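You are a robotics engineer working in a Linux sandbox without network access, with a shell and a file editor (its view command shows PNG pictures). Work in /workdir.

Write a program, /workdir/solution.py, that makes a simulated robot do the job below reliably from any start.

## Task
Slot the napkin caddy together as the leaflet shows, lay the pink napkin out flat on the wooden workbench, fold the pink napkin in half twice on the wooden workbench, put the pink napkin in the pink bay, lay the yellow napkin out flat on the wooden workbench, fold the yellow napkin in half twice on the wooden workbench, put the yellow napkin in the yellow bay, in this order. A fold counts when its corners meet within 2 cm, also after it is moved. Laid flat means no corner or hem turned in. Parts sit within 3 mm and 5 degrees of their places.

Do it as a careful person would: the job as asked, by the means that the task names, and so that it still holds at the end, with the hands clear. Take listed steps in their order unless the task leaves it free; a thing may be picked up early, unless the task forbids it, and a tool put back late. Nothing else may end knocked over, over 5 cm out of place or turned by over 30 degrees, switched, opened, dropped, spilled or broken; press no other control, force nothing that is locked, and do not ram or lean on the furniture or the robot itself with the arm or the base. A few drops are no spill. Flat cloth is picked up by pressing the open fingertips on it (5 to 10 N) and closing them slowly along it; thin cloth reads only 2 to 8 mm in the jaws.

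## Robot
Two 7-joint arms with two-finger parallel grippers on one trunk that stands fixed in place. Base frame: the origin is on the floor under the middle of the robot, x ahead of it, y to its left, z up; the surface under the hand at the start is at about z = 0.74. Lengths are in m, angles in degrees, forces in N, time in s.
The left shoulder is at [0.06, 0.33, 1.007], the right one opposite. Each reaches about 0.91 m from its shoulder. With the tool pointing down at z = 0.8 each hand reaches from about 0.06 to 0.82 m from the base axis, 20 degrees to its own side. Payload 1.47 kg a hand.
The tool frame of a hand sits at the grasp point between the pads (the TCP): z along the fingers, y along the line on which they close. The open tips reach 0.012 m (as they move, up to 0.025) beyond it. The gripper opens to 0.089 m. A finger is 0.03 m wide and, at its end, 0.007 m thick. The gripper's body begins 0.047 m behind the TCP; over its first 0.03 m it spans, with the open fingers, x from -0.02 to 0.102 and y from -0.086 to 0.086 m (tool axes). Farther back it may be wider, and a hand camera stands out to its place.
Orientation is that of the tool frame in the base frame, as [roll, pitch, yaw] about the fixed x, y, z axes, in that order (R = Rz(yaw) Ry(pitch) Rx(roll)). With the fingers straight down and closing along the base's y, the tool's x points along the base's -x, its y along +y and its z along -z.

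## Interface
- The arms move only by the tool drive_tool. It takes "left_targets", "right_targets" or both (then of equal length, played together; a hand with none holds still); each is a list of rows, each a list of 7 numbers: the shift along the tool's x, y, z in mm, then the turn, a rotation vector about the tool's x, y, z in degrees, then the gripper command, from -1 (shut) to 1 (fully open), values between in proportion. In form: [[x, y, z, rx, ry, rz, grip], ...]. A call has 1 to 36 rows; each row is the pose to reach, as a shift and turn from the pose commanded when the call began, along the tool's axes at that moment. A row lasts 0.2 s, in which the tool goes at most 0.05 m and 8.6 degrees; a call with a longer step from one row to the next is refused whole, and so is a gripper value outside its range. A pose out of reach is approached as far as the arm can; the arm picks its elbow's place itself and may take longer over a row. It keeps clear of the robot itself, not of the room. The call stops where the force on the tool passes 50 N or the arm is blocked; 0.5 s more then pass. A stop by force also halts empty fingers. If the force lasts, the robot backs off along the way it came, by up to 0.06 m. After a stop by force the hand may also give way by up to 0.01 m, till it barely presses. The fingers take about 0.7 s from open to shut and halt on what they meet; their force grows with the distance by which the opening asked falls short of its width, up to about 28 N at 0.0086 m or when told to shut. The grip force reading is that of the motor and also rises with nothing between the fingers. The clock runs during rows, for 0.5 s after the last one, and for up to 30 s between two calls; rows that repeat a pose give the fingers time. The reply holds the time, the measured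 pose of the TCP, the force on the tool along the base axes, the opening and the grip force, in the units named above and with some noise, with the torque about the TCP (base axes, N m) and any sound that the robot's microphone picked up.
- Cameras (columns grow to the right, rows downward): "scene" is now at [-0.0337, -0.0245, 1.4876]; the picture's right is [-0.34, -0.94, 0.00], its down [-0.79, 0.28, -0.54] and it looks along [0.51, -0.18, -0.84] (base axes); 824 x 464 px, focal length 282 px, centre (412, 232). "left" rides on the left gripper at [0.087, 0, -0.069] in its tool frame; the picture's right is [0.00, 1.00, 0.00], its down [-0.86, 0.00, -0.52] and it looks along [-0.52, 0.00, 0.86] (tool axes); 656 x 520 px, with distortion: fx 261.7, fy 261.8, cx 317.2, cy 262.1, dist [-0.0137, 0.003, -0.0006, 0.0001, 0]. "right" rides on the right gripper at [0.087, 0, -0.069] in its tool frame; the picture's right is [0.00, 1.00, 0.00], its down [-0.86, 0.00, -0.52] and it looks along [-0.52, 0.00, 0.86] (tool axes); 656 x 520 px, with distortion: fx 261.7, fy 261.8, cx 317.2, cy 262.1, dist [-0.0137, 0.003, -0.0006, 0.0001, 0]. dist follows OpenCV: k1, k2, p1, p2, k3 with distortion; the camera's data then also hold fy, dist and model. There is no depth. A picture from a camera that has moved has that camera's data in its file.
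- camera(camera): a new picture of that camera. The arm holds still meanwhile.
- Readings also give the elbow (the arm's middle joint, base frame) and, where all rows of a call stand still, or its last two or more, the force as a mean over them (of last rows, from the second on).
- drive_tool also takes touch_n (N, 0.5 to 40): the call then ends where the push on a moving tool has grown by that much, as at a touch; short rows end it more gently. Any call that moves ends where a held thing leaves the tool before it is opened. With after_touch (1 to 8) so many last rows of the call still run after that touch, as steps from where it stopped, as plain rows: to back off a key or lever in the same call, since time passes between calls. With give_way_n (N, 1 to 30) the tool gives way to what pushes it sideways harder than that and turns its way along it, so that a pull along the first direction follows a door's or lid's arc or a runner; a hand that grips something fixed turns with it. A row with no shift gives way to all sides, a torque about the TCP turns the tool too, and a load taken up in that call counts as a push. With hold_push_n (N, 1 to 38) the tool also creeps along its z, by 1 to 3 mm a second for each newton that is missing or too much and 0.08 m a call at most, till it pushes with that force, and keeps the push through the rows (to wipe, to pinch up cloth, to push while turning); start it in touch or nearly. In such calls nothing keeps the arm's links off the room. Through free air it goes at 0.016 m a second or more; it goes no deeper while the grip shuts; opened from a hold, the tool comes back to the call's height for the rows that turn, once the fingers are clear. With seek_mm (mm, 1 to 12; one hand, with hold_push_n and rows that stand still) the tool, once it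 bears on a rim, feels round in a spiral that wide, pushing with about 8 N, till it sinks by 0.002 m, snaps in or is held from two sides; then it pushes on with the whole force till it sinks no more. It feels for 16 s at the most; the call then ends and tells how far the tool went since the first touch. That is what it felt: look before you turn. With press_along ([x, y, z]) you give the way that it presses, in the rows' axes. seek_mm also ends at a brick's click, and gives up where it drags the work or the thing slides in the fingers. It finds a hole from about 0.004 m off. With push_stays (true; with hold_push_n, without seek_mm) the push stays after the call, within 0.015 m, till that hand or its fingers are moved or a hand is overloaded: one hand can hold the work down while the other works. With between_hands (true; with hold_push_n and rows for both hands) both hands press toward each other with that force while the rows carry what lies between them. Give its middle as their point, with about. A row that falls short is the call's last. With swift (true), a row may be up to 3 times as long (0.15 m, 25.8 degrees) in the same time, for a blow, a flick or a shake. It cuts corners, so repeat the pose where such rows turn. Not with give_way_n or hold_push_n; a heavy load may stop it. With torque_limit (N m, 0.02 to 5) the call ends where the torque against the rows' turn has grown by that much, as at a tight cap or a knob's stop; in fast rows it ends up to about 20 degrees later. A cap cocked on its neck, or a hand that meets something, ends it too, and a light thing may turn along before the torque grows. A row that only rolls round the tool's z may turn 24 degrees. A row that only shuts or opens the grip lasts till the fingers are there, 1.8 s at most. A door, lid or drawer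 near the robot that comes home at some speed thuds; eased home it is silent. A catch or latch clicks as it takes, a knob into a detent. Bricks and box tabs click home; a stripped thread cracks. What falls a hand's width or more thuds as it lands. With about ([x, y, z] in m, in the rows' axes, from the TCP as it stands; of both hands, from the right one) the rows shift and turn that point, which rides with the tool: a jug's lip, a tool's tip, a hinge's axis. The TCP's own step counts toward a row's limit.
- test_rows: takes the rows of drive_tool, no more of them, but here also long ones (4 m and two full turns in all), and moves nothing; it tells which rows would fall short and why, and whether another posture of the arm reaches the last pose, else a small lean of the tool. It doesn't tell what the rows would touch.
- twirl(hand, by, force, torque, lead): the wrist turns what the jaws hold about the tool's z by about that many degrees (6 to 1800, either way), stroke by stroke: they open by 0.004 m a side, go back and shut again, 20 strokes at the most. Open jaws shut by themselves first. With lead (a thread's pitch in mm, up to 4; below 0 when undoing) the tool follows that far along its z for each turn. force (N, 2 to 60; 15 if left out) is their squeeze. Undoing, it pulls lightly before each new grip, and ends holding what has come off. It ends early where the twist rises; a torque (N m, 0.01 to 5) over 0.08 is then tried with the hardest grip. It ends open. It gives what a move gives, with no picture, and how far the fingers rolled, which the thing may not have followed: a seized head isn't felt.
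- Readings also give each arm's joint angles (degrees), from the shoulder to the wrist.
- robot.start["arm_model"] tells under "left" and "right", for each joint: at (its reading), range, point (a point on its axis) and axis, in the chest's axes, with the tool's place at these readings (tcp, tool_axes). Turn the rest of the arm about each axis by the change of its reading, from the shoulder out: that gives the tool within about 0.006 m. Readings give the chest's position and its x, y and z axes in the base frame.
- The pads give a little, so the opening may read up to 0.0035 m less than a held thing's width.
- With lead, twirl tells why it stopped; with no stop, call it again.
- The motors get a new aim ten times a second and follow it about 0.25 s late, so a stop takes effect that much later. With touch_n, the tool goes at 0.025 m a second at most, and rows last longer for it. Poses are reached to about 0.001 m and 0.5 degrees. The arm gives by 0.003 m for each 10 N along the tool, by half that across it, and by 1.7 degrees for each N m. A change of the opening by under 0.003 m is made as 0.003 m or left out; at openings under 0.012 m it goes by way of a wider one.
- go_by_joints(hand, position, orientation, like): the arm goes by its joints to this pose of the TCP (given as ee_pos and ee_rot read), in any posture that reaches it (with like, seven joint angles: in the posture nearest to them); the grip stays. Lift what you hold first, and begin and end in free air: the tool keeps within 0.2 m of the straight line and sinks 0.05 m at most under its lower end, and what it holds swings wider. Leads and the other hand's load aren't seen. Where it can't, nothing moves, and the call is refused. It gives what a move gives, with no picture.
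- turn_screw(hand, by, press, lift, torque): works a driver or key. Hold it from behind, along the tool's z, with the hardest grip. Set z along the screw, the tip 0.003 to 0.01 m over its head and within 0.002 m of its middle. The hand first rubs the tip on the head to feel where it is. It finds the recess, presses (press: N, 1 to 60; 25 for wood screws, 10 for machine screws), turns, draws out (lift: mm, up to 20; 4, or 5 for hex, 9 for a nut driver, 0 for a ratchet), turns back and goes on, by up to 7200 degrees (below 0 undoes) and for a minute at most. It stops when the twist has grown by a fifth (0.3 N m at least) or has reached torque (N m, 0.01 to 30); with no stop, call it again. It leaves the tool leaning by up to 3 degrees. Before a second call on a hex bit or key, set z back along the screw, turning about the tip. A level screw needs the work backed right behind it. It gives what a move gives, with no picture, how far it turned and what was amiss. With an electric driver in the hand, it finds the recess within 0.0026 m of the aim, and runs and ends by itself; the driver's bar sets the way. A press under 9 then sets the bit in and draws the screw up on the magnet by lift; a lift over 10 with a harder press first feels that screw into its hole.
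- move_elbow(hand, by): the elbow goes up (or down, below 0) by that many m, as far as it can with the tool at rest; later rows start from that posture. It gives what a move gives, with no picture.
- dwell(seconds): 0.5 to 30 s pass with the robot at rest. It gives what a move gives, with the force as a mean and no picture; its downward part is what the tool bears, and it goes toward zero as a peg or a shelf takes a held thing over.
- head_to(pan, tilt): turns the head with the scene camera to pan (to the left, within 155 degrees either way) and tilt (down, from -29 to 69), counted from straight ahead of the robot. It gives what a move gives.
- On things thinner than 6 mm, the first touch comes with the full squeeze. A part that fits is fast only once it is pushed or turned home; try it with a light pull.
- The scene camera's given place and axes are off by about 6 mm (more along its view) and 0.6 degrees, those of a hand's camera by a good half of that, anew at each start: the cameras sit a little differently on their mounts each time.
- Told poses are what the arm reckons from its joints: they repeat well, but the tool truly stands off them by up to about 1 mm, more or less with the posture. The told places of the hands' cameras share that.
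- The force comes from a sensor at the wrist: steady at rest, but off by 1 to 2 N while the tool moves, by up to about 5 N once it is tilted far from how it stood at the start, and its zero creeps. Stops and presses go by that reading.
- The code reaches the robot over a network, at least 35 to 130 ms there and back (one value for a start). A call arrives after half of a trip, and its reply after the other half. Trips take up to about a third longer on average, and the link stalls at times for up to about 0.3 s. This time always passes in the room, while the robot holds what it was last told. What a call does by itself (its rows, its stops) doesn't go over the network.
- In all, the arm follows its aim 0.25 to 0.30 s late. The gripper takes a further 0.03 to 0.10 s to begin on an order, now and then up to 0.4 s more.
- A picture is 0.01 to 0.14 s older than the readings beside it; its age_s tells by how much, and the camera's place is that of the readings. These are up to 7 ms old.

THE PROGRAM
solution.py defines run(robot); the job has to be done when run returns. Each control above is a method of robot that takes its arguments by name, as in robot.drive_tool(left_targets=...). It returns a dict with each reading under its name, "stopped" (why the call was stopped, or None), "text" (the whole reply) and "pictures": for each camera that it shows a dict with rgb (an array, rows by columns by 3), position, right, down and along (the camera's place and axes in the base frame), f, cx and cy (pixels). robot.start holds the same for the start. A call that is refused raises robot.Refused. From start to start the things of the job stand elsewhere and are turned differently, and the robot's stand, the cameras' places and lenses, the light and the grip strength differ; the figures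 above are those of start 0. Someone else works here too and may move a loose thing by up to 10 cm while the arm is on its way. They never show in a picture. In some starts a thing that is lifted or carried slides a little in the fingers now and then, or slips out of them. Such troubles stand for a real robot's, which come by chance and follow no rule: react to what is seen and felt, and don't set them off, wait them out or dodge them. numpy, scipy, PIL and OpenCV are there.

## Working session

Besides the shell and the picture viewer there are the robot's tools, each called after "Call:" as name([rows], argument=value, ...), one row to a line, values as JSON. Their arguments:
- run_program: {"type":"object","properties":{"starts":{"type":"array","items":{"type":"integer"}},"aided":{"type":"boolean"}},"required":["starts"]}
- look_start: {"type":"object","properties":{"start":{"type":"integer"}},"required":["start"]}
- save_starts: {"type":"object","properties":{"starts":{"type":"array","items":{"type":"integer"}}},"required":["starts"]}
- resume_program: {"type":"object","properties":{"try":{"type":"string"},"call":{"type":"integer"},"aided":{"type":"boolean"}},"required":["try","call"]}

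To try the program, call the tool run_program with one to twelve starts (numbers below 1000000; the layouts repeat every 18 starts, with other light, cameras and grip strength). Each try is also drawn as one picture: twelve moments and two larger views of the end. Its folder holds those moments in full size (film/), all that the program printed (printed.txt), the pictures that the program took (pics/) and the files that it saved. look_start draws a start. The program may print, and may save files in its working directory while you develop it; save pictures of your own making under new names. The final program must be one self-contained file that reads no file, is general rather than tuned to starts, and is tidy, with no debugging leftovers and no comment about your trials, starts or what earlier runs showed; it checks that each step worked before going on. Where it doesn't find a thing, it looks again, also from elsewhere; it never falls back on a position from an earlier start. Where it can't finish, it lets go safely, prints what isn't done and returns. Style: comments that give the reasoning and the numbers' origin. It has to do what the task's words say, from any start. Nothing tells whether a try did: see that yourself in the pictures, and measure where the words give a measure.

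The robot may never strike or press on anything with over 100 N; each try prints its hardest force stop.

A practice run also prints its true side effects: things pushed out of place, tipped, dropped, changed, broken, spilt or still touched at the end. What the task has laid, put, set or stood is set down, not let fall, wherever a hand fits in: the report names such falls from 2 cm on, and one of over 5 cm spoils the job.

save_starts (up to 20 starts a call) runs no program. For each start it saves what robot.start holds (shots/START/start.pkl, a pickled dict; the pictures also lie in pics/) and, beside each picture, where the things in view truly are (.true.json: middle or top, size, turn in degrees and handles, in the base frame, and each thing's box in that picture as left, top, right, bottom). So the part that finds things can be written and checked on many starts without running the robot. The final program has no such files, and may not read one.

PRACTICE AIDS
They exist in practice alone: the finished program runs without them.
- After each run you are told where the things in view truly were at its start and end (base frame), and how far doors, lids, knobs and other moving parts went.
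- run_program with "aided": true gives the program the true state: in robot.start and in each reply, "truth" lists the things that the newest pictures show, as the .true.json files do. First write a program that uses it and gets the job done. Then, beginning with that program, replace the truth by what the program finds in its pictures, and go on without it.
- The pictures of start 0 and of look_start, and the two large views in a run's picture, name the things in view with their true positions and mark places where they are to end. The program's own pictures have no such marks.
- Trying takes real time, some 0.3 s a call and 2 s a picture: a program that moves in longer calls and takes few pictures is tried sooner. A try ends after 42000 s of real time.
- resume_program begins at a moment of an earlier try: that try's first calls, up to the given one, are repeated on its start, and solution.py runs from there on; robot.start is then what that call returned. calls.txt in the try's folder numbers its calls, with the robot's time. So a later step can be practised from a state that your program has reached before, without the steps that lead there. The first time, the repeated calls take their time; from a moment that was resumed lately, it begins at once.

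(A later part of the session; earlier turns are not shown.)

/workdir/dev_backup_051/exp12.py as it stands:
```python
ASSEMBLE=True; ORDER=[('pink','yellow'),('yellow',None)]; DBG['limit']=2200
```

```bash
cd /workdir && ls dev && wc -l dev/p*.py dev/dbg.py dev/exp12.py && cat dev/bf.sh && cat dev/p1_core.py
```

```text
all0.png
all1.png
b1.py
b2.py
b9.sh
base0.py
bf.sh
build.sh
corners.py
ctrace.py
dbg.py
ed.py
evalc.py
exp1.py
exp10.py
exp11.py
exp12.py
exp2.py
exp3.py
exp4.py
exp45.py
exp5.py
exp6.py
exp7.py
exp8.py
exp9.py
f1.py
f2.py
f3.py
f4.py
lg.sh
lib.py
m1.py
m2.py
m3.py
m4.py
mock.py
mont.py
moved.py
multi.sh
old_p7.py
p1_core.py
p2_camera.py
p3_hands.py
p4_shapes.py
p5_assembly.py
p6_outline.py
p7_cloth.py
p7_flatten.py
p8_fold.py
p9_run.py
s052.txt
sh2.py
sheet.py
show.py
sum.py
t1.py
t2.py
t20.py
t3.py
t4.py
t5.py
tools.py
v.png
v1.png
v2.png
xc.py
xlib.py
zoomc.py
   172 dev/p1_core.py
   128 dev/p2_camera.py
    86 dev/p3_hands.py
   174 dev/p4_shapes.py
   345 dev/p5_assembly.py
   186 dev/p6_outline.py
   286 dev/p7_cloth.py
   430 dev/p7_flatten.py
   243 dev/p8_fold.py
    39 dev/p9_run.py
    45 dev/dbg.py
     1 dev/exp12.py
  2135 total
#!/bin/sh
# bf.sh exp.py : dev build of everything
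cd /workdir; dev/build.sh p1_core.py p2_camera.py p3_hands.py p4_shapes.py p5_assembly.py p6_outline.py p7_flatten.py p8_fold.py p9_run.py dbg.py "$@"
import itertools

import cv2
import numpy as np
from scipy import ndimage
from scipy.optimize import least_squares
from scipy.spatial import cKDTree
from scipy.spatial.transform import Rotation

HANDS = ("left", "right")
SHOULDER = {"left": np.array([0.06, 0.33]), "right": np.array([0.06, -0.33])}
FULL_GAP = 0.089                            # the gripper's widest opening
TIP_REACH = 0.025                           # beyond the TCP, at all openings up to 0.04
CAMERA_IN_TOOL = np.array([0.087, 0.0, -0.069])
FINGERS_DOWN = np.diag([-1.0, 1.0, -1.0])   # tool axes at yaw 0: the camera is on the robot's side
KEEP = np.nan                               # in a pose: leave this number as it is


class Failed(Exception):
    """A step that could not be done; the message says which."""


def unit(v):
    return np.asarray(v, float) / max(np.linalg.norm(v), 1e-12)


def heading(v):
    return np.degrees(np.arctan2(v[1], v[0]))


def direction(degrees):
    return np.array([np.cos(np.radians(degrees)), np.sin(np.radians(degrees))])


def wrap(degrees, period=360.0):
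    return (degrees + period / 2) % period - period / 2


def turn_z(degrees):
    return Rotation.from_euler("z", degrees, degrees=True).as_matrix()


def pose(xy=(KEEP, KEEP), z=KEEP, yaw=KEEP, pitch=KEEP, roll=KEEP, gap=KEEP):
    """A hand's pose as 7 numbers. Yaw is not wrapped, so that it also tells the wrist's winding;
    pitch leans the fingers to the camera's side, roll along the closing line; gap 0 is shut."""
    return np.array([xy[0], xy[1], z, yaw, pitch, roll, gap], float)


def tool_axes(q):
    return Rotation.from_euler("ZYX", [q[3], q[4], -q[5]], degrees=True).as_matrix() @ FINGERS_DOWN


def wrist_middle(hand, xy):
    """The yaw at which the last joint is in the middle of its range: camera away from the shoulder."""
    return heading(np.asarray(xy[:2]) - SHOULDER[hand]) + (180.0 if hand == "left" else -180.0)


class Arms:
    """Moves the hands through poses in the base frame and keeps the newest readings."""

    def __init__(self, robot):
        self.robot = robot
        self.reading = robot.start if "left_ee_pos" in robot.start else robot.dwell(seconds=0.5)
        self.gap = {h: self.opening(h) * (self.opening(h) > 0.012) for h in HANDS}
        self.aim = {h: self.at(h) for h in HANDS}

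    def opening(self, hand):
        return self.reading[hand + "_opening"]

    def force(self, hand):
        return np.array(self.reading.get(hand + "_mean force", self.reading[hand + "_contact_force"]))

    def torque(self, hand):
        return np.array(self.reading[hand + "_ft_torque"])

    def axes(self, hand):
        return Rotation.from_euler("xyz", self.reading[hand + "_ee_rot"], degrees=True).as_matrix()

    def at(self, hand):
        """The measured pose, with the yaw unwrapped by the last joint's angle."""
        place = np.array(self.reading[hand + "_ee_pos"])
        yaw, pitch, roll = Rotation.from_matrix(self.axes(hand) @ FINGERS_DOWN).as_euler("ZYX", degrees=True)
        wrist = self.reading[hand + "_joint angles"][6]
        near = wrist_middle(hand, place) + (wrist if hand == "left" else -wrist)
        return pose(place, place[2], near + wrap(yaw - near), pitch, -roll, self.gap[hand])

    def arrived(self, hand, planned=None):
        """Keeps track of the commanded pose, from which rows count. The tool lands up to 0.5 mm and
        0.25 degrees beside it, anew each time, so the readings only correct it by a third."""
        self.aim[hand] = self.at(hand)
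        if planned is not None:
            off = self.aim[hand] - planned
            if np.abs(off[:3]).max() < 0.0015 and np.abs(off[3:6]).max() < 0.7:
                self.aim[hand] = planned + off / 3

    def rows(self, hand, poses):
        origin, axes = self.aim[hand][:3], tool_axes(self.aim[hand])
        return [[*(axes.T @ (q[:3] - origin) * 1000),
                 *Rotation.from_matrix(axes.T @ tool_axes(q)).as_rotvec(degrees=True),
                 float(np.clip(2 * q[6] / FULL_GAP - 1, -1, 1))] for q in poses]

    def sample(self, paths, step, turn):
        """Cuts the hands' paths into rows that are played together. The gap changes at the
        start of a leg, since in-between openings under 12 mm make the fingers open again."""
        last = {h: self.aim[h] for h in paths}
        samples = {h: [] for h in paths}
        for leg in zip(*paths.values()):
            goal = {h: np.where(np.isnan(q), last[h], q) for h, q in zip(paths, leg)}
            change = [goal[h] - last[h] for h in paths]
            count = max(max(np.linalg.norm(d[:3]) / step, np.linalg.norm(d[3:6]) / turn) for d in change)
            count = max(1, int(np.ceil(count - 1e-6)))
            for h in paths:
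                part = np.linspace(last[h], goal[h], count + 1)[1:]
                part[:, 6] = goal[h][6]
                samples[h].extend(part)
            last = goal
        return samples

    def move(self, paths, step=0.04, turn=7.0, again=True, **options):
        """Plays {hand: [poses]}; step and turn are per row of 0.2 s. Returns why it stopped, or None."""
        samples = self.sample(paths, step, turn)
        total = len(next(iter(samples.values())))
        # A call has 36 rows, and its rotation vectors are only safe up to half a turn.
        chunk = 36 if turn <= 8 else 7
        for first in range(0, total, chunk):
            part = {h: samples[h][first:first + chunk] for h in paths}
            self.reading = self.robot.drive_tool(**{h + "_targets": self.rows(h, part[h]) for h in paths}, **options)
            for h in paths:
                self.gap[h] = part[h][-1][6]
                self.arrived(h, None if self.reading["stopped"] else part[h][-1])
            if self.reading["stopped"]:
                return self.reading["stopped"]
        # After a press the commanded pose lies some mm inside the work, so the next move falls short once.
        ends = {h: [samples[h][-1]] for h in paths}
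        if again and not options and any(np.linalg.norm(self.aim[h][:3] - ends[h][0][:3]) > 0.003 for h in paths):
            return self.move(ends, again=False)
        return None

    def go(self, hand, *poses, **options):
        return self.move({hand: poses}, **options)

    def shift(self, hand, by, **options):
        goal = self.aim[hand].copy()
        goal[:3] += by
        return self.go(hand, goal, **options)

    def still(self, gaps, **options):
        """Rows that stand still and only set the gaps: {hand: [gap, ...]}."""
        rows = {h + "_targets": [[0] * 6 + [float(np.clip(2 * g / FULL_GAP - 1, -1, 1))] for g in gaps[h]] for h in gaps}
        self.reading = self.robot.drive_tool(**rows, **options)
        for h in gaps:
            self.gap[h] = self.aim[h][6] = gaps[h][-1]
            self.arrived(h, None if options else self.aim[h])
        return self.reading["stopped"]

    def swing(self, hand, goal):
        """To a pose by the joints, elbow straight up. Rows alone let the elbow wander, and near the
        shoulder that can leave the first joint at its end."""
        mirror = 1 if hand == "right" else -1
        like = [mirror * heading(goal[:2] - SHOULDER[hand]), 20, 0, 100, 0, 70, mirror * (wrist_middle(hand, goal) - goal[3])]
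        turn = Rotation.from_matrix(tool_axes(goal)).as_euler("xyz", degrees=True)
        try:
            self.reading = self.robot.go_by_joints(hand=hand, position=goal[:3].tolist(), orientation=turn.tolist(), like=like)
            self.arrived(hand, np.append(goal[:6], self.gap[hand]))
        except self.robot.Refused:
            self.go(hand, goal)

    def rest(self, seconds=0.5):
        self.reading = self.robot.dwell(seconds=seconds)

    def picture(self, camera):
        return self.robot.camera(camera=camera)["pictures"][camera]
```

```bash
cd /workdir && cat dev/p2_camera.py dev/p3_hands.py
```

```text
class Frame:
    """A rigid placement: an origin and three axes (columns) in the base frame."""

    def __init__(self, origin, axes):
        self.origin, self.axes = np.array(origin, float), axes

    @classmethod
    def level(cls, xy, z, yaw):
        return cls([xy[0], xy[1], z], turn_z(yaw))

    @property
    def xy(self):
        return self.origin[:2]

    @property
    def yaw(self):
        return heading(self.axes[:, 0])

    def out(self, local):
        return self.origin + np.asarray(local, float) @ self.axes.T

    def into(self, points):
        return (np.asarray(points, float) - self.origin) @ self.axes

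    def nudged(self, six):
        """Shifted (mm) and turned (degrees) along and about its own axes."""
        return Frame(self.out(np.asarray(six[:3]) / 1000), self.axes @ Rotation.from_rotvec(six[3:], degrees=True).as_matrix())

    def carried(self, before, after):
        """Where this frame gets to if it rides on something that goes from before to after."""
        return Frame(after.out(before.into(self.origin)), after.axes @ before.axes.T @ self.axes)


class View:
    """One picture with its camera: maps between base-frame points and pixels."""

    def __init__(self, picture, camera="scene", mount=np.zeros(6)):
        self.rgb, self.camera = picture["rgb"], camera
        axes = np.column_stack([picture["right"], picture["down"], picture["along"]])
        self.told = Frame(picture["position"], Rotation.from_matrix(axes).as_matrix())
        self.frame = self.told.nudged(mount)
        self.lens = np.array([[picture["f"], 0, picture["cx"]], [0, picture.get("fy", picture["f"]), picture["cy"]], [0, 0, 1]])
        self.dist = np.array(picture.get("dist", np.zeros(5)), float)
        self.smooth = cv2.GaussianBlur(self.rgb.astype(np.float32), (0, 0), 0.7)
        self.wood = wood_hue(self.rgb)

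    def project(self, points):
        local = self.frame.into(points)
        depth = np.maximum(local[..., 2], 1e-4)
        x, y = np.clip(local[..., 0] / depth, -2, 2), np.clip(local[..., 1] / depth, -2, 2)
        k1, k2, p1, p2, k3 = self.dist
        r2 = x * x + y * y
        radial = 1 + r2 * (k1 + r2 * (k2 + r2 * k3))
        u = x * radial + 2 * p1 * x * y + p2 * (r2 + 2 * x * x)
        v = y * radial + p1 * (r2 + 2 * y * y) + 2 * p2 * x * y
        return np.stack([u * self.lens[0, 0] + self.lens[0, 2], v * self.lens[1, 1] + self.lens[1, 2]], -1)

    def sees(self, pixels):
        """True where a pixel is in the picture and clear of the hand's own wide-open fingers."""
        u, v = pixels[..., 0], pixels[..., 1]
        inside = (u > 1) & (v > 1) & (u < self.rgb.shape[1] - 2) & (v < self.rgb.shape[0] - 2)
        if self.camera == "scene":
            return inside
        # The open fingers rise from row 440 to row 295, 85 to 190 px either side of the middle.
        side = np.abs(u - self.lens[0, 2])
        return inside & (v < 440) & ((v < 290) | (side < 75) | (side > 150 + 1.1 * (v - 290)))

    def rays(self, pixels):
        flat = cv2.undistortPoints(np.asarray(pixels, float).reshape(-1, 1, 2), self.lens, self.dist).reshape(-1, 2)
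        return np.column_stack([flat, np.ones(len(flat))]) @ self.frame.axes.T

    def on_plane(self, pixels, z):
        rays = self.rays(pixels)
        return self.frame.origin + rays * ((z - self.frame.origin[2]) / rays[:, 2])[:, None]


class TopView:
    """A picture redrawn as a map of a level plane: rows run along x, columns along y."""

    def __init__(self, view, centre, half, z, cell=0.001):
        self.view, self.cell, self.z = view, cell, z
        self.corner = np.asarray(centre[:2]) - half
        count = (2 * np.broadcast_to(half, 2) / cell).astype(int)
        grid = self.place(np.moveaxis(np.indices(count), 0, -1))
        pixels = view.project(np.dstack([grid, np.full(count, z)])).astype(np.float32)
        self.rgb = cv2.remap(view.rgb, pixels[..., 0], pixels[..., 1], cv2.INTER_CUBIC)
        self.seen = view.sees(pixels)
        self.wood = view.wood
        self.grid = grid

    def place(self, cells):
        return self.corner + np.asarray(cells) * self.cell

    def sample(self, image, places):
        cells = (np.asarray(places) - self.corner) / self.cell
        return ndimage.map_coordinates(image.astype(np.float32), np.moveaxis(cells, -1, 0), order=1)


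def hues(rgb, blur=0.8):
    """Log ratios red/green and green/blue: shade leaves them alone, a colour cast only shifts them."""
    logs = np.log(cv2.GaussianBlur(rgb.astype(np.float32), (0, 0), blur) + 4.0)
    return logs[..., 0] - logs[..., 1], logs[..., 1] - logs[..., 2]


def wood_hue(rgb):
    """The bench's two ratios and its brightness in this picture; it is the commonest tan thing in view."""
    red, green = hues(rgb)
    tan = (red > 0.05) & (red < 0.4) & (green > 0.18) & (green < 0.58) & (rgb.max(2) > 60)
    if tan.sum() < 500:
        return 0.2, 0.37, 130.0
    return np.median(red[tan]), np.median(green[tan]), np.median(rgb[..., 1][tan])


def colour_masks(rgb, wood):
    """Sorts pixels by their ratios, counted from the bench's: pink is at (+0.4, -0.55), yellow at
    (0, +0.5), teal at (-1, -0.3), white and grey at (-0.18, -0.31). The cuts lie half way."""
    red, green = hues(rgb)
    red, green, light = red - wood[0], green - wood[1], rgb[..., 1] / wood[2]
    lit = rgb.max(2) > 30
    plain = lit & (np.abs(red + 0.18) < 0.13) & (np.abs(green + 0.33) < 0.17)
    return {"pink": lit & (red - green > 0.45) & (red > 0.08),
            "yellow": lit & (red - green < -0.25) & (red > -0.2) & (green > 0.22),
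            "teal": lit & (red < -0.55) & (green < 0),
            "wood": lit & (np.abs(red) < 0.13) & (np.abs(green) < 0.17),
            "white": plain & (light > 0.95),
            "grey": plain & (light <= 0.95)}


BENCH = 0.74
TRAVEL_Z = 0.93             # a board in the hand then clears the divider's top (0.848) by 15 mm
PARKING = {"left": pose((0.27, 0.47), 1.0, 110.0, 0, 0), "right": pose((0.27, -0.55), 1.0, -110.0, 0, 0)}


def other(hand):
    return HANDS[hand == "left"]


def reach_left(hand, q):
    """Metres of reach to spare. From the arm model: the wrist's centre is 0.247 behind the TCP and
    0.076 beside the tool's axis, and upper arm and forearm span 0.645."""
    along = tool_axes(q)[:, 2]
    wrist = q[:3] - 0.247 * along - [*SHOULDER[hand], 1.007]
    return 0.645 - np.hypot(np.linalg.norm(wrist - (wrist @ along) * along) - 0.076, wrist @ along)


def room_left(hand, q):
    """Metres to spare toward the shoulder: the elbow folds no further than to 0.18 from it at the
    bench's level, and to 0.12 at 0.3 above."""
    wrist = q[:2] - 0.247 * tool_axes(q)[:2, 2]
    return np.linalg.norm(wrist - SHOULDER[hand]) - np.interp(q[2], (0.766, 1.05), (0.18, 0.12))


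def reachable(hand, q, room=0.005):
    return reach_left(hand, q) > 0.008 and room_left(hand, q) > room and abs(q[3] - wrist_middle(hand, q)) < 168


def wound(hand, xy, yaw, period=360.0):
    """Of the yaws that differ by whole periods, the one that leaves the wrist most room."""
    middle = wrist_middle(hand, xy)
    return middle + wrap(yaw - middle, period)


def look_pose(hand, xy, height, yaw, pitch=13.0):
    """The camera above a place, or as near to that as the arm gets. Leaning by 13 degrees puts
    the place in the middle of that part of the picture which the fingers leave free."""
    q = pose(xy, BENCH + height, yaw, pitch, 0, FULL_GAP)
    q[:3] -= tool_axes(q) @ CAMERA_IN_TOOL
    while reach_left(hand, q) < 0.015:
        q[:2] += 0.01 * unit(SHOULDER[hand] - q[:2])
    while room_left(hand, q) < 0.01:
        q[0] += 0.01
    return q


class Worker(Arms):
    """The arms with their cameras, and what has been learnt about the bench so far."""

    def __init__(self, robot):
        super().__init__(robot)
        self.mounts = {camera: np.zeros(6) for camera in (*HANDS, "scene")}
        self.parked = set()
        self.caddy = None
        self.last_seen = {}

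    def tool(self, hand):
        return Frame(self.at(hand)[:3], self.axes(hand))

    def view(self, camera):
        return View(self.picture(camera), camera, self.mounts[camera])

    def travel(self, goals, height=TRAVEL_Z):
        """Empty hands go up, across and down to {hand: pose}."""
        self.parked -= set(goals)
        far = [h for h, q in goals.items() if np.linalg.norm(q[:2] - self.aim[h][:2]) > 0.1 or abs(q[3] - self.aim[h][3]) > 40]
        low = [h for h in goals if self.aim[h][2] < (height if h in far else min(height, goals[h][2])) - 0.01]
        if low:
            self.move({h: [pose(z=height)] for h in low})
        for h in far:
            self.swing(h, np.where(np.arange(7) == 2, max(height, goals[h][2]), goals[h]))
        return self.move({h: [pose(q, max(q[2], self.aim[h][2]), *q[3:]), q, q] for h, q in goals.items()})

    def park(self, *hands):
        goals = {h: PARKING[h] for h in hands if h not in self.parked}
        if goals:
            self.travel(goals)
            self.parked |= set(goals)

    def look(self, hand, xy, height, yaw, pitch=13.0):
        """A picture from above a place, with the other hand out of the way."""
        self.park(other(hand))
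        self.travel({hand: look_pose(hand, xy, height, yaw, pitch)})
        return self.view(hand)
```

```bash
cd /workdir && cat dev/p4_shapes.py dev/p5_assembly.py | head -c 29900
```

```text
# Sizes of the caddy's parts and trays, measured on close pictures. Each thing's frame lies in the
# middle of its underside, with x along its length; the base's x points from the pink bay to the yellow.
BASE_Z = BENCH + 0.008      # top of the base, on which the parts end up
TRAY_Z = BENCH + 0.006      # floors of the trays
BAY_X = 0.0835              # bay middles, dowels and holes lie this far from the middle
SIDE_Y = 0.087              # a side's middle plane, from the base's axis
DOWEL_HEIGHT = 0.022        # where a dowel's tip has its full width
END_X = 0.167               # the end grooves
BOARD_PITCH = 0.06          # spacing of the boards in their tray

# Weights of red, green and blue that make a thing brighter than what lies round it.
CONTRAST = {"pink": (1, -1, 0), "yellow": (0.5, 0.5, -1), "white": (0, 0.5, 0.5), "grey": (-1, 0, 1),
            "teal": (-1, 1, 0), "wood on grey": (1, 0, -1), "wood on pink": (-1, 2, -1)}


def box(x, y, half_x, half_y):
    return np.array([x, y]) + np.array([[-1, -1], [1, -1], [1, 1], [-1, 1]]) * [half_x, half_y]


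def edge(corners, height, contrast, spacing=0.004, closed=True):
    """Rows of (point, tangent, contrast weights) along a line that has the thing on its left."""
    ends = np.roll(corners, -1, 0) if closed else corners[1:]
    rows = []
    for a, b in zip(corners, ends):
        count = max(1, int(np.linalg.norm(b - a) / spacing))
        for t in (np.arange(count) + 1) / (count + 1):
            x, y = a + t * (b - a)
            rows.append([x, y, height(x) if callable(height) else height, *unit(b - a), 0, *CONTRAST[contrast]])
    return np.array(rows)


class Shape:
    """How a thing looks from above: coloured patches to search for, and edges to measure by."""

    def __init__(self, name, z, edges, patches=(), top=0.0, height=0.0, thickness=0.0):
        self.name, self.z, self.edges = name, z, np.vstack(edges)
        self.patches, self.top = patches, top
        self.height, self.thickness = height, thickness


def side_shape():
    """A side with its grooves toward +y: 362 x 12 x 32 mm, grooves 9 x 7 mm, holes of 6.8 mm."""
    inner = [[x + dx, y] for x in (END_X, 0, -END_X) for dx, y in ((0.0045, 0.006), (0.0045, -0.001), (-0.0045, -0.001), (-0.0045, 0.006))]
    outline = np.array([[-0.181, -0.006], [0.181, -0.006], [0.181, 0.006], *inner, [-0.181, 0.006]])
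    holes = [[x, 0] + 0.00345 * direction(np.arange(360, 0, -22.5)).T for x in (-BAY_X, BAY_X)]
    grooves = [edge(np.array(inner[k:k + 4]), 0.032, "white", 0.0015, closed=False) for k in (0, 4, 8)]
    patches = [(("white",), box(0, 0, 0.18, 0.005), 1.0), (("white",), box(0, 0.022, 0.17, 0.005), -0.3),
               (("white",), box(0, -0.022, 0.17, 0.005), -0.3),
               (("white",), box(0.195, 0, 0.01, 0.005), -0.2), (("white",), box(-0.195, 0, 0.01, 0.005), -0.2),
               (("pink", "yellow"), box(0, 0, 0.17, 0.02), -2.0)]
    return Shape("side", TRAY_Z, [edge(outline, 0.032, "white"), *grooves, *(edge(h, 0.032, "white") for h in holes)],
                 patches, top=0.032, height=0.032, thickness=0.012)


def board_shape(name, height, contrast, in_tray=False):
    """A board of 175 x 8 mm whose top is an elliptic arch that drops by 24 mm to the ends.
    In the tray its ends are lost against the rim, so the floor's edges stand in for them."""
    def arch(x):
        return height - 0.024 * (1 - np.sqrt(max(1 - (x / 0.0875) ** 2, 0)))

    def both(start, stop, *style):
        return [edge(np.array([start, stop]) * s, *style, closed=False) for s in (1, -1)]
    faces = both([-0.082, -0.004], [0.082, -0.004], arch, contrast, 0.003)
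    if in_tray:
        ends = both([0.094, -0.022], [0.094, 0.022], 0, "grey", 0.003)
    else:
        ends = both([0.0875, -0.003], [0.0875, 0.003], height - 0.024, contrast, 0.0006)
    patches = [(("teal",), box(0, 0, 0.08, 0.02), 1.0)]         # only the divider is ever searched for by itself
    return Shape(name, TRAY_Z, faces + ends, patches, 0.05, height, 0.008)


BASE = Shape("caddy", BASE_Z,
             [edge(box(-BAY_X, 0, 0.078, 0.081), 0, "pink"), edge(box(BAY_X, 0, 0.078, 0.081), 0, "yellow")],
             [(("pink",), box(-BAY_X, 0, 0.076, 0.079), 0.5), (("yellow",), box(BAY_X, 0, 0.076, 0.079), 0.5),
              (("pink", "yellow"), box(0, 0.095, 0.17, 0.01), -0.2), (("pink", "yellow"), box(0, -0.095, 0.17, 0.01), -0.2)])
SIDE = side_shape()
DIVIDER = board_shape("divider", 0.1, "teal", in_tray=True)
END_BOARD = board_shape("end board", 0.06, "wood on grey", in_tray=True)
# The tray's x runs from the first end board to the divider; the boards stand across it.
BOARD_TRAY = Shape("board tray", TRAY_Z,
                   [edge(box(0, 0, 0.084, 0.094), 0, "grey")],
                   [(("grey", "teal"), box(0, 0, 0.082, 0.094), 0.8), (("teal",), box(0.072, 0, 0.012, 0.085), 0.4),
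                    (("grey",), box(-0.095, 0, 0.01, 0.1), -0.3), (("grey", "teal"), box(-0.02, 0.107, 0.07, 0.01), -0.3),
                    (("grey", "teal"), box(-0.02, -0.107, 0.07, 0.01), -0.3)])


def search(view, shape, centre, half, cell=0.004):
    """Slides and turns a shape's patches over a top view. Returns the best level frame and its score."""
    top = TopView(view, centre, half, shape.z + shape.top, cell)
    masks = colour_masks(top.rgb, top.wood)
    layers = [(np.any([masks[c] for c in colours], 0) & top.seen).astype(np.float32) for colours, _, _ in shape.patches]
    size = int(0.22 / cell)

    def best_at(yaw):
        score = 0
        for layer, (_, corners, weight) in zip(layers, shape.patches):
            kernel = np.zeros((2 * size + 1, 2 * size + 1), np.uint8)
            cells = corners @ turn_z(yaw)[:2, :2].T / cell + size
            cv2.fillPoly(kernel, [np.round(cells[:, ::-1] * 16).astype(np.int32)], 1, shift=4)
            score = score + weight * cv2.filter2D(layer, -1, kernel.astype(np.float32) / kernel.sum(), borderType=cv2.BORDER_CONSTANT)
        where = np.unravel_index(score.argmax(), score.shape)
        return score[where], yaw, top.place(where)

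    rough = max(map(best_at, np.arange(-180, 180, 6.0)), key=lambda found: found[0])
    score, yaw, xy = max(map(best_at, rough[1] + np.arange(-4, 4.5, 1.0)), key=lambda found: found[0])
    return Frame.level(xy, shape.z, yaw), score


def edge_hits(view, shape, frame, reach):
    """Looks across each of a shape's edge points, within reach (m), for the sharpest fall in contrast.
    Returns the points that have one, the pixels where it is, and the edge's normals there."""
    points = frame.out(shape.edges[:, :3])
    pixels = view.project(points)
    along = view.project(points + 0.001 * shape.edges[:, 3:6] @ frame.axes.T) - pixels
    normals = along[:, ::-1] * [-1, 1] / (np.linalg.norm(along, axis=1, keepdims=True) + 1e-9)
    span = np.clip(reach * view.lens[0, 0] / np.linalg.norm(points - view.frame.origin, axis=1), 1.5, 29)
    steps = np.arange(-30, 30.1, 0.2)
    probe = (pixels[:, None] + steps[:, None] * normals[:, None]).astype(np.float32)
    profile = np.einsum("nsc,nc->ns", cv2.remap(view.smooth, probe[..., 0], probe[..., 1], cv2.INTER_CUBIC), shape.edges[:, 6:])
    steps, fall = steps[5:-5], profile[:, :-10] - profile[:, 10:]
    fall[np.abs(steps) > span[:, None]] = 0
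    offset = steps[fall.argmax(1)]
    inside = (pixels > 3).all(1) & (pixels < [view.rgb.shape[1] - 4, min(view.rgb.shape[0] - 4, 460)]).all(1)
    good = inside & (fall.max(1) > 7) & (np.abs(offset) < span - 0.3)     # 7 grey levels: well above the grain
    return shape.edges[good, :3], (pixels + offset[:, None] * normals)[good], normals[good]


def misses(view, frame, hits):
    points, pixels, normals = hits
    return ((view.project(frame.out(points)) - pixels) * normals).sum(1)


def fit(view, shape, frame, doubt=(20, 20, 0, 0, 0, 10), reaches=(0.008, 0.003, 0.0012)):
    """Settles a shape on its edges. doubt tells how far (mm, degrees) each of the frame's six freedoms
    may be off. Returns the frame and the edge points that lie within 0.8 px of the picture's."""
    doubt, change = np.array(doubt, float), np.zeros(6)
    for reach in reaches:
        hits = edge_hits(view, shape, frame.nudged(change * doubt), reach)

        def residual(change):
            return np.concatenate([misses(view, frame.nudged(change * doubt), hits), 0.5 * change])
        change = least_squares(residual, change, loss="cauchy", f_scale=max(0.4, 250 * reach), max_nfev=40).x
    frame = frame.nudged(change * doubt)
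    return frame, hits[0][np.abs(misses(view, frame, hits)) < 0.8]


def calibrate(pictures, base):
    """Finds how each hand's camera really sits on its mount, from several pictures of the base.
    The mounts are off by about 4 mm and 0.4 degrees, each told pose by 0.4 mm and 0.05 degrees.
    Returns the base, the mounts, and the most that any picture had to be shifted (mm)."""
    views, hits = [], []
    for view in pictures:
        own, _ = fit(view, BASE, base, (20, 20, 5, 1, 1, 10), (0.02, 0.008, 0.003))
        found = edge_hits(view, BASE, own, 0.0015)
        good = np.abs(misses(view, own, found)) < 0.8
        if good.sum() > 100:            # a third of the base's edge points
            views.append(view)
            hits.append([part[good] for part in found])
    if min(sum(view.camera == h for view in views) for h in HANDS) < 4:
        return base, None, np.inf
    doubt = np.array([20, 20, 0.3, 0.03, 0.03, 10] + [4, 4, 5, 0.4, 0.4, 0.4] * 2 + [0.4, 0.4, 0.4, 0.05, 0.05, 0.05] * len(views))

    def residual(change):
        values = (change * doubt).reshape(-1, 6)
        frame = base.nudged(values[0])
        for view, own in zip(views, values[3:]):
            view.frame = view.told.nudged(values[1 + HANDS.index(view.camera)]).nudged(own)
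        # Edges are found to 0.2 px, but neighbouring points err alike: each counts as 0.5 px.
        return np.concatenate([misses(view, frame, h) / 0.5 for view, h in zip(views, hits)] + [change])

    values = (least_squares(residual, np.zeros(len(doubt)), max_nfev=15).x * doubt).reshape(-1, 6)
    return base.nudged(values[0]), dict(zip(HANDS, values[1:3])), np.abs(values[3:, :3]).max()


BENCH_MIDDLE, BENCH_HALF = (0.55, -0.2), np.array([0.4, 0.8])      # all that the arms can work on
LOOKOUTS = [("right", (0.5, -0.3)), ("left", (0.5, 0.1)), ("right", (0.45, -0.65))]
OVER_PARTS = 0.89           # fingertips reach 0.025 lower, and the tallest part stands up to 0.848


def nearer_hand(xy):
    return min(HANDS, key=lambda h: np.linalg.norm(SHOULDER[h] - xy[:2]))


def places_to_try(worker, shape, last=None):
    """Where a thing may be: where it last was, else as the head sees it, else as the hands see it from high up."""
    if last is not None:
        yield last
    worker.park(*HANDS)
    yield search(worker.view("scene"), shape, BENCH_MIDDLE, BENCH_HALF, 0.005)[0]
    for hand, xy in LOOKOUTS:
        found, score = search(worker.look(hand, xy, 0.42, wound(hand, xy, 180)), shape, xy, np.array([0.35, 0.5]))
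        if score > 0.5:
            yield found


def from_above(worker, frame, height, hand=None):
    """A picture of a thing with its length across the picture, where the lens sees farthest."""
    hand = hand or nearer_hand(frame.xy)
    return worker.look(hand, frame.xy, height, wound(hand, frame.xy, frame.yaw + 90, 180))


def base_in(view, guess):
    """The base as this picture shows it, or None. It is searched for anew if it isn't at the guess."""
    for attempt in range(2):
        frame, points = fit(view, BASE, guess)
        # Of 316 edge points, a hand with a part in it still leaves over 130 in view, on both bays.
        if len(points) > 110 and min((points[:, 0] > 0).sum(), (points[:, 0] < 0).sum()) > 25:
            return frame
        if attempt == 0:
            guess, _ = search(view, BASE, guess.xy, 0.32)
    return None


def find_caddy(worker, hand=None):
    for guess in places_to_try(worker, BASE, worker.caddy):
        view = from_above(worker, guess, 0.3, hand)
        found = base_in(view, guess)
        if found is not None:
            worker.caddy = found
            return view
    raise Failed("the caddy's base was not found")


def calibrate_cameras(worker):
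    """Each hand looks at the base from several sides and heights, also off its middle, or a turn of the
    camera could not be told from a turn of the base. If it is moved meanwhile, the pictures disagree."""
    plan = {"left": ((-0.12, 0.1, 90, 0.32), (0.12, 0.12, 90, 0.32), (0, 0, 90, 0.18), (0, 0.05, 15, 0.3), (0, 0.15, 185, 0.28)),
            "right": ((0.12, 0, -90, 0.3), (-0.12, 0, -90, 0.3), (0, 0, -90, 0.18), (0, -0.12, -180, 0.28), (0, 0, -270, 0.28))}
    for _ in range(3):
        find_caddy(worker)
        views = [worker.look(hand, worker.caddy.xy + [x, y], height, yaw) for hand in HANDS for x, y, yaw, height in plan[hand]]
        base, mounts, strain = calibrate(views, worker.caddy)
        log('CAL', base.origin, base.yaw, mounts, strain)
        if strain < 1.5:
            worker.mounts.update(mounts)
            worker.caddy = Frame.level(base.xy, BASE_Z, base.yaw)
            return
    raise Failed("the hand cameras could not be calibrated")


def find_side(worker):
    """A side that stands beside the base, with its grooves toward its frame's +y."""
    for guess in places_to_try(worker, SIDE, worker.last_seen.get(SIDE)):
        view = from_above(worker, guess, 0.28)
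        guess, _ = search(view, SIDE, guess.xy, 0.3, 0.003)
        frame, points = max((fit(view, SIDE, guess.nudged([0, 0, 0, 0, 0, turn])) for turn in (0, 180)), key=lambda f: len(f[1]))
        log('side', frame.origin, frame.yaw, len(points))
        if len(points) > 0.65 * len(SIDE.edges) and abs(worker.caddy.into(frame.origin)[1]) > SIDE_Y + 0.01:
            worker.last_seen[SIDE] = frame
            return frame
    raise Failed("a side was not found")


def board_in(view, shape, guess, reach):
    """A board that stands in its tray near the guess, or None. Both faces of its top must show
    farther out than the cleats that hold it, which would else pass for a board."""
    frame, _ = fit(view, shape, guess, reaches=(reach, 0.005, 0.003))
    top = edge_hits(view, shape, frame, 0.003)[0]
    top = top[(top[:, 2] > 0) & (np.abs(top[:, 0]) > 0.04)]
    log(shape.name, frame.origin, frame.yaw, (top[:, 1] > 0).sum(), (top[:, 1] < 0).sum())
    return frame if min((top[:, 1] > 0).sum(), (top[:, 1] < 0).sum()) > 6 else None


def find_board(worker, shape):
    """The divider, or the nearer of the end boards that are left in the tray."""
    for guess in places_to_try(worker, DIVIDER, worker.last_seen.get(DIVIDER)):
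        xy = guess.xy - [BOARD_PITCH, 0]
        hand = nearer_hand(xy)
        inward = 90 if hand == "left" else -90          # the camera leads, which saves reach
        view = worker.look(hand, xy, 0.34, inward)
        tray, score = search(view, BOARD_TRAY, xy, 0.25)
        log('tray', tray.origin, tray.yaw, score)
        if score < 0.65:
            continue
        slots = [tray.nudged([1000 * BOARD_PITCH * k, 0, 0, 0, 0, 90]) for k in (-1, 0, 1)]
        worker.last_seen[DIVIDER] = slots[2]
        for slot in slots[2:] if shape is DIVIDER else slots[:2]:
            view = worker.look(hand, slot.xy, 0.27, inward + wrap(slot.yaw - 90, 180))
            frame = board_in(view, shape, slot, 0.018)
            if frame is not None:
                return frame
    raise Failed("the " + shape.name + " was not found")


def grip_pose(hand, shape, frame, flip, pitch, gap=0.0):
    """Over a part's middle, with the fingertips 20 mm down its faces."""
    return pose(frame.xy, frame.origin[2] + shape.height + 0.005, wound(hand, frame.xy, frame.yaw + flip), pitch, 0, gap)


def sighting_place(caddy, shape, target, camera_side):
    """Where a held part stands out against the base: a side over the bays, a board with the end
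    that is under the camera over the pink one. Its underside then clears the sides by 13 mm."""
    if shape is SIDE:
        spot = caddy.out(caddy.into(target.origin) * [1, 0.6, 1])
    else:
        spot = caddy.out([-0.07, 0, 0]) - 0.06 * np.append(unit(camera_side[:2]), 0)
    return Frame(spot + [0, 0, 0.045], target.axes)


def choose_grip(caddy, shape, source, targets):
    """The place, hand, way round and lean with which the arm reaches all it has to, as upright as may be."""
    options = []
    for target, hand, flip, pitch in itertools.product(targets, HANDS, (0, 180), (0, 10, 20, 30, 40, 50)):
        sighted = sighting_place(caddy, shape, target, -direction(target.yaw + flip))
        poses = [grip_pose(hand, shape, frame, flip, pitch) for frame in (source, sighted, target)]
        if all(reachable(hand, pose(q, z, *q[3:]), 0.04) for q in poses for z in (q[2], TRAVEL_Z)):
            winding = max(abs(q[3] - wrist_middle(hand, q)) for q in poses)
            spare = min(reach_left(hand, q) for q in poses)
            cost = pitch + np.abs(np.diff([q[3] for q in poses])).sum() / 4 + winding / 20 - 200 * min(spare, 0.05)
            options.append((cost, len(options), (target, hand, flip, pitch)))
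    if not options:
        raise Failed("no hand reaches both the " + shape.name + " and its place")
    return min(options)[2]


class Carried:
    """A rigid part in a hand."""

    def __init__(self, worker, hand, shape, frame):
        self.worker, self.hand, self.shape = worker, hand, shape
        self.seen_at(frame)

    def seen_at(self, frame):
        self.part, self.tool = frame, self.worker.tool(self.hand)

    def frame(self):
        return self.part.carried(self.tool, self.worker.tool(self.hand))

    def held(self):
        return abs(self.worker.opening(self.hand) - self.shape.thickness) < 0.003

    def pose_for(self, frame):
        """The hand's pose that brings the part to a frame."""
        tool = self.tool.carried(self.part, frame)
        yaw, pitch, roll = Rotation.from_matrix(tool.axes @ FINGERS_DOWN).as_euler("ZYX", degrees=True)
        return pose(tool.xy, tool.origin[2], wound(self.hand, tool.xy, yaw), pitch, -roll, 0)

    def bring(self, goal, height):
        self.worker.go(self.hand, pose(z=height), pose(goal, height, *goal[3:]), goal, goal, goal, step=0.03)
        return self.held()


def take_part(worker, hand, shape, frame, flip, pitch):
    """Looks once more from just above, then grips and lifts a little. Returns None if that fails."""
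    worker.park(other(hand))
    grip = grip_pose(hand, shape, frame, flip, pitch, 0.03)
    worker.travel({hand: pose(grip, OVER_PARTS, *grip[3:])})
    view = worker.view(hand)
    if shape is SIDE:
        frame, points = fit(view, SIDE, frame)
        frame = frame if len(points) > 90 else None
    else:
        frame = board_in(view, shape, frame, 0.008)
    if frame is None:
        return None
    grip = grip_pose(hand, shape, frame, flip, pitch, 0.03)
    worker.go(hand, pose(grip, OVER_PARTS, *grip[3:]))
    if not worker.go(hand, grip, step=0.01, touch_n=8):
        worker.still({hand: [0, 0]})
        part = Carried(worker, hand, shape, frame)
        if part.held():
            worker.shift(hand, [0, 0, 0.02], step=0.01)
        if part.held():
            return part
    worker.still({hand: [0.03]})
    worker.go(hand, pose(z=OVER_PARTS))
    return None


def sight(part, place):
    """Measures the held part and the base in one picture, so that the camera's own error drops out."""
    worker, hand, shape = part.worker, part.hand, part.shape
    model = SIDE if shape is SIDE else board_shape(shape.name, shape.height, "teal" if shape is DIVIDER else "wood on pink")
    for _ in range(4):
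        target = place(worker.caddy)
        camera_side = tool_axes(part.pose_for(target))[:, 0]
        if not part.bring(part.pose_for(sighting_place(worker.caddy, shape, target, camera_side)), TRAVEL_Z):
            return False
        view = worker.view(hand)
        base = base_in(view, worker.caddy)
        if base is None:
            worker.go(hand, pose(z=1.02), pose(), pose())
            worker.caddy = base_in(worker.view(hand), worker.caddy) or worker.caddy
            continue
        moved = np.linalg.norm(base.xy - worker.caddy.xy)
        log('base', (worker.caddy.into(base.origin) * 1000).round(2), base.yaw - worker.caddy.yaw)
        worker.caddy = base
        if moved < 0.015:
            # The pads fix a part across its thickness; along them it may have slid.
            doubt = (10, 1, 3, 0, 3, 0.5) if shape is SIDE else (10, 1, 0, 0, 0, 0.5)
            found, points = fit(view, model, part.frame(), doubt, (0.012 if shape is SIDE else 0.006, 0.003, 0.0012))
            log('held', (part.frame().into(found.origin) * 1000).round(2), Rotation.from_matrix(part.frame().axes.T @ found.axes).as_rotvec(degrees=True).round(2), len(points), (np.abs(points[:, 0]) > 0.087).sum())
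            if len(points) > 30:
                part.seen_at(found)
            return True
    return False


def caught_ends(shape, off):
    """Which ends of a part land on the rim if it is off by (along, across, across at an end through a
    turn). Grooves leave 0.5 mm each way; the dowels' round tips guide a hole in from a little farther."""
    ends = np.array([-1, 1])
    along, across = off[..., :1], np.abs(off[..., 1:2] + ends * off[..., 2:])
    return np.hypot(along, across) > 0.0008 if shape is SIDE else (ends * along > 0.0005) | (across > 0.0005)


def feel_in(part, seat):
    """Dips the part 2 mm into its joints, no more: on a rim it would tip in the pads. Force and torque tell
    which end is caught, that rules out guesses at the true seat, and the best one left is tried next."""
    worker, hand = part.worker, part.hand
    rim = DOWEL_HEIGHT if part.shape is SIDE else SIDE.height
    along, across, _ = turn_z(seat[3]).T
    to_pose = np.zeros((3, 7))
    to_pose[0, :3], to_pose[1, :3], to_pose[2, 3] = along, across, np.degrees(1 / BAY_X)
    guesses = np.random.default_rng(0).normal(0, [0.0009, 0.0008, 0.0005], (1500, 3))
    odds, aim = np.ones(len(guesses)), np.zeros(3)
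    for _ in range(8):
        above = seat + aim @ to_pose + pose((0, 0), rim + 0.005, 0, 0, 0, 0)
        worker.go(hand, pose(z=max(above[2], worker.aim[hand][2])), pose(above, KEEP, *above[3:]), above, above, above, step=0.03)
        force, torque = worker.force(hand), worker.torque(hand)
        for height in (0.002, 0, -0.0022):
            worker.go(hand, pose(z=seat[2] + rim + height), pose(), pose(), pose())
            push = (worker.force(hand) - force)[2]
            if push > 1.3:              # three times the noise of a reading at rest
                break
        else:
            return True
        lever = -(worker.torque(hand) - torque) @ across / push
        off = worker.at(hand) - seat
        off = np.array([off[:3] @ along, off[:3] @ across, np.radians(off[3]) * BAY_X])
        log('caught', (aim * 1000).round(2), (off * 1000).round(2), height, push, lever)
        odds *= np.where((caught_ends(part.shape, off - guesses) == [lever < 0.035, lever > -0.035]).all(1), 1, 0.05)
        aim = guesses[(~caught_ends(part.shape, guesses[:, None] - guesses).any(2) @ odds).argmax()]
    return False


def press_home(part, seat):
    """Down to the base and a firm push. True if the part got there, give or take a slide in the pads."""
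    worker, hand = part.worker, part.hand
    worker.go(hand, pose(z=seat[2] - 0.004), step=0.004, touch_n=8)
    log('down', (worker.at(hand) - seat) * [1000, 1000, 1000, 1, 1, 1, 1])
    if worker.at(hand)[2] - seat[2] < 0.008:
        worker.still({hand: [0] * 4}, hold_push_n=12, press_along=(tool_axes(seat).T @ [0, 0, -1]).tolist())
    return part.held() and worker.at(hand)[2] - seat[2] < 0.006


def put_back(part, source):
    """Stands a part where it came from, which also sets it straight for the next grip."""
    worker, hand, goal = part.worker, part.hand, part.pose_for(source)
    if part.held() and part.bring(pose(goal, goal[2] + 0.025, *goal[3:]), TRAVEL_Z):
        worker.go(hand, pose(z=goal[2] - 0.004), step=0.004, touch_n=8)
    worker.still({hand: [0.03]})
    worker.go(hand, pose(z=TRAVEL_Z))


def check_top(worker, hand, shape, place):
    """Presses on a part's top with the shut fingertips: that seats it and measures its height."""
    touching = BASE_Z + shape.height + TIP_REACH
    worker.go(hand, pose(z=touching + 0.02))
    upright = pose(place.xy, touching + 0.012, worker.aim[hand][3], 0, 0, 0.03)
    if not reachable(hand, upright):
        worker.park(hand)
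        hand = other(hand)
        upright[3] = wound(hand, place.xy, place.yaw, 180)
    worker.travel({hand: upright})
    worker.still({hand: [0]})
    worker.go(hand, pose(z=touching - 0.008), step=0.004, touch_n=10)
    proud = worker.at(hand)[2] - touching
    log('top', proud * 1000)
    worker.go(hand, pose(z=OVER_PARTS + 0.01))
    if abs(proud) > 0.003:
        raise Failed("the %s stands %.0f mm off its seat" % (shape.name, proud * 1000))


def fit_part(worker, shape, source, places):
    """Takes a part and seats it at one of the places (functions of the base's frame), which it returns."""
    targets = [place(worker.caddy) for place in places]
    target, hand, flip, pitch = choose_grip(worker.caddy, shape, source, targets)
    place = places[targets.index(target)]
    log('GRIP', shape.name, hand, flip, pitch)
    part = take_part(worker, hand, shape, source, flip, pitch)
    if part is None:
        return None
    source = part.part
    for _ in range(2):
        if not sight(part, place):
            break
        seat = part.pose_for(place(worker.caddy))
        if feel_in(part, seat) and press_home(part, seat):
            worker.still({hand: [0.03]})
            check_top(worker, hand, shape, place(worker.caddy))
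            return place
    put_back(part, source)
    return None


def assemble(worker):
    """The leaflet's order: both sides with their grooves inward, both end boards, then the divider."""
    def at(x, y, yaw):
        return lambda base: base.nudged([1000 * x, 1000 * y, 0, 0, 0, yaw])

    steps = ((SIDE, [(0, -SIDE_Y, [0]), (0, SIDE_Y, [180])]),
             (END_BOARD, [(END_X, 0, [90, -90]), (-END_X, 0, [90, -90])]),
             (DIVIDER, [(0, 0, [90, -90])]))
    for shape, spots in steps:
        failures = 0
        while spots:
            source = find_side(worker) if shape is SIDE else find_board(worker, shape)
            places = {at(x, y, yaw): (x, y, yaws) for x, y, yaws in spots for yaw in yaws}
            done = fit_part(worker, shape, source, list(places))
            if done:
                spots.remove(places[done])
            else:
                failures += 1
                if failures > 4:
                    raise Failed("the " + shape.name + " could not be fitted")
                find_caddy(worker)
```

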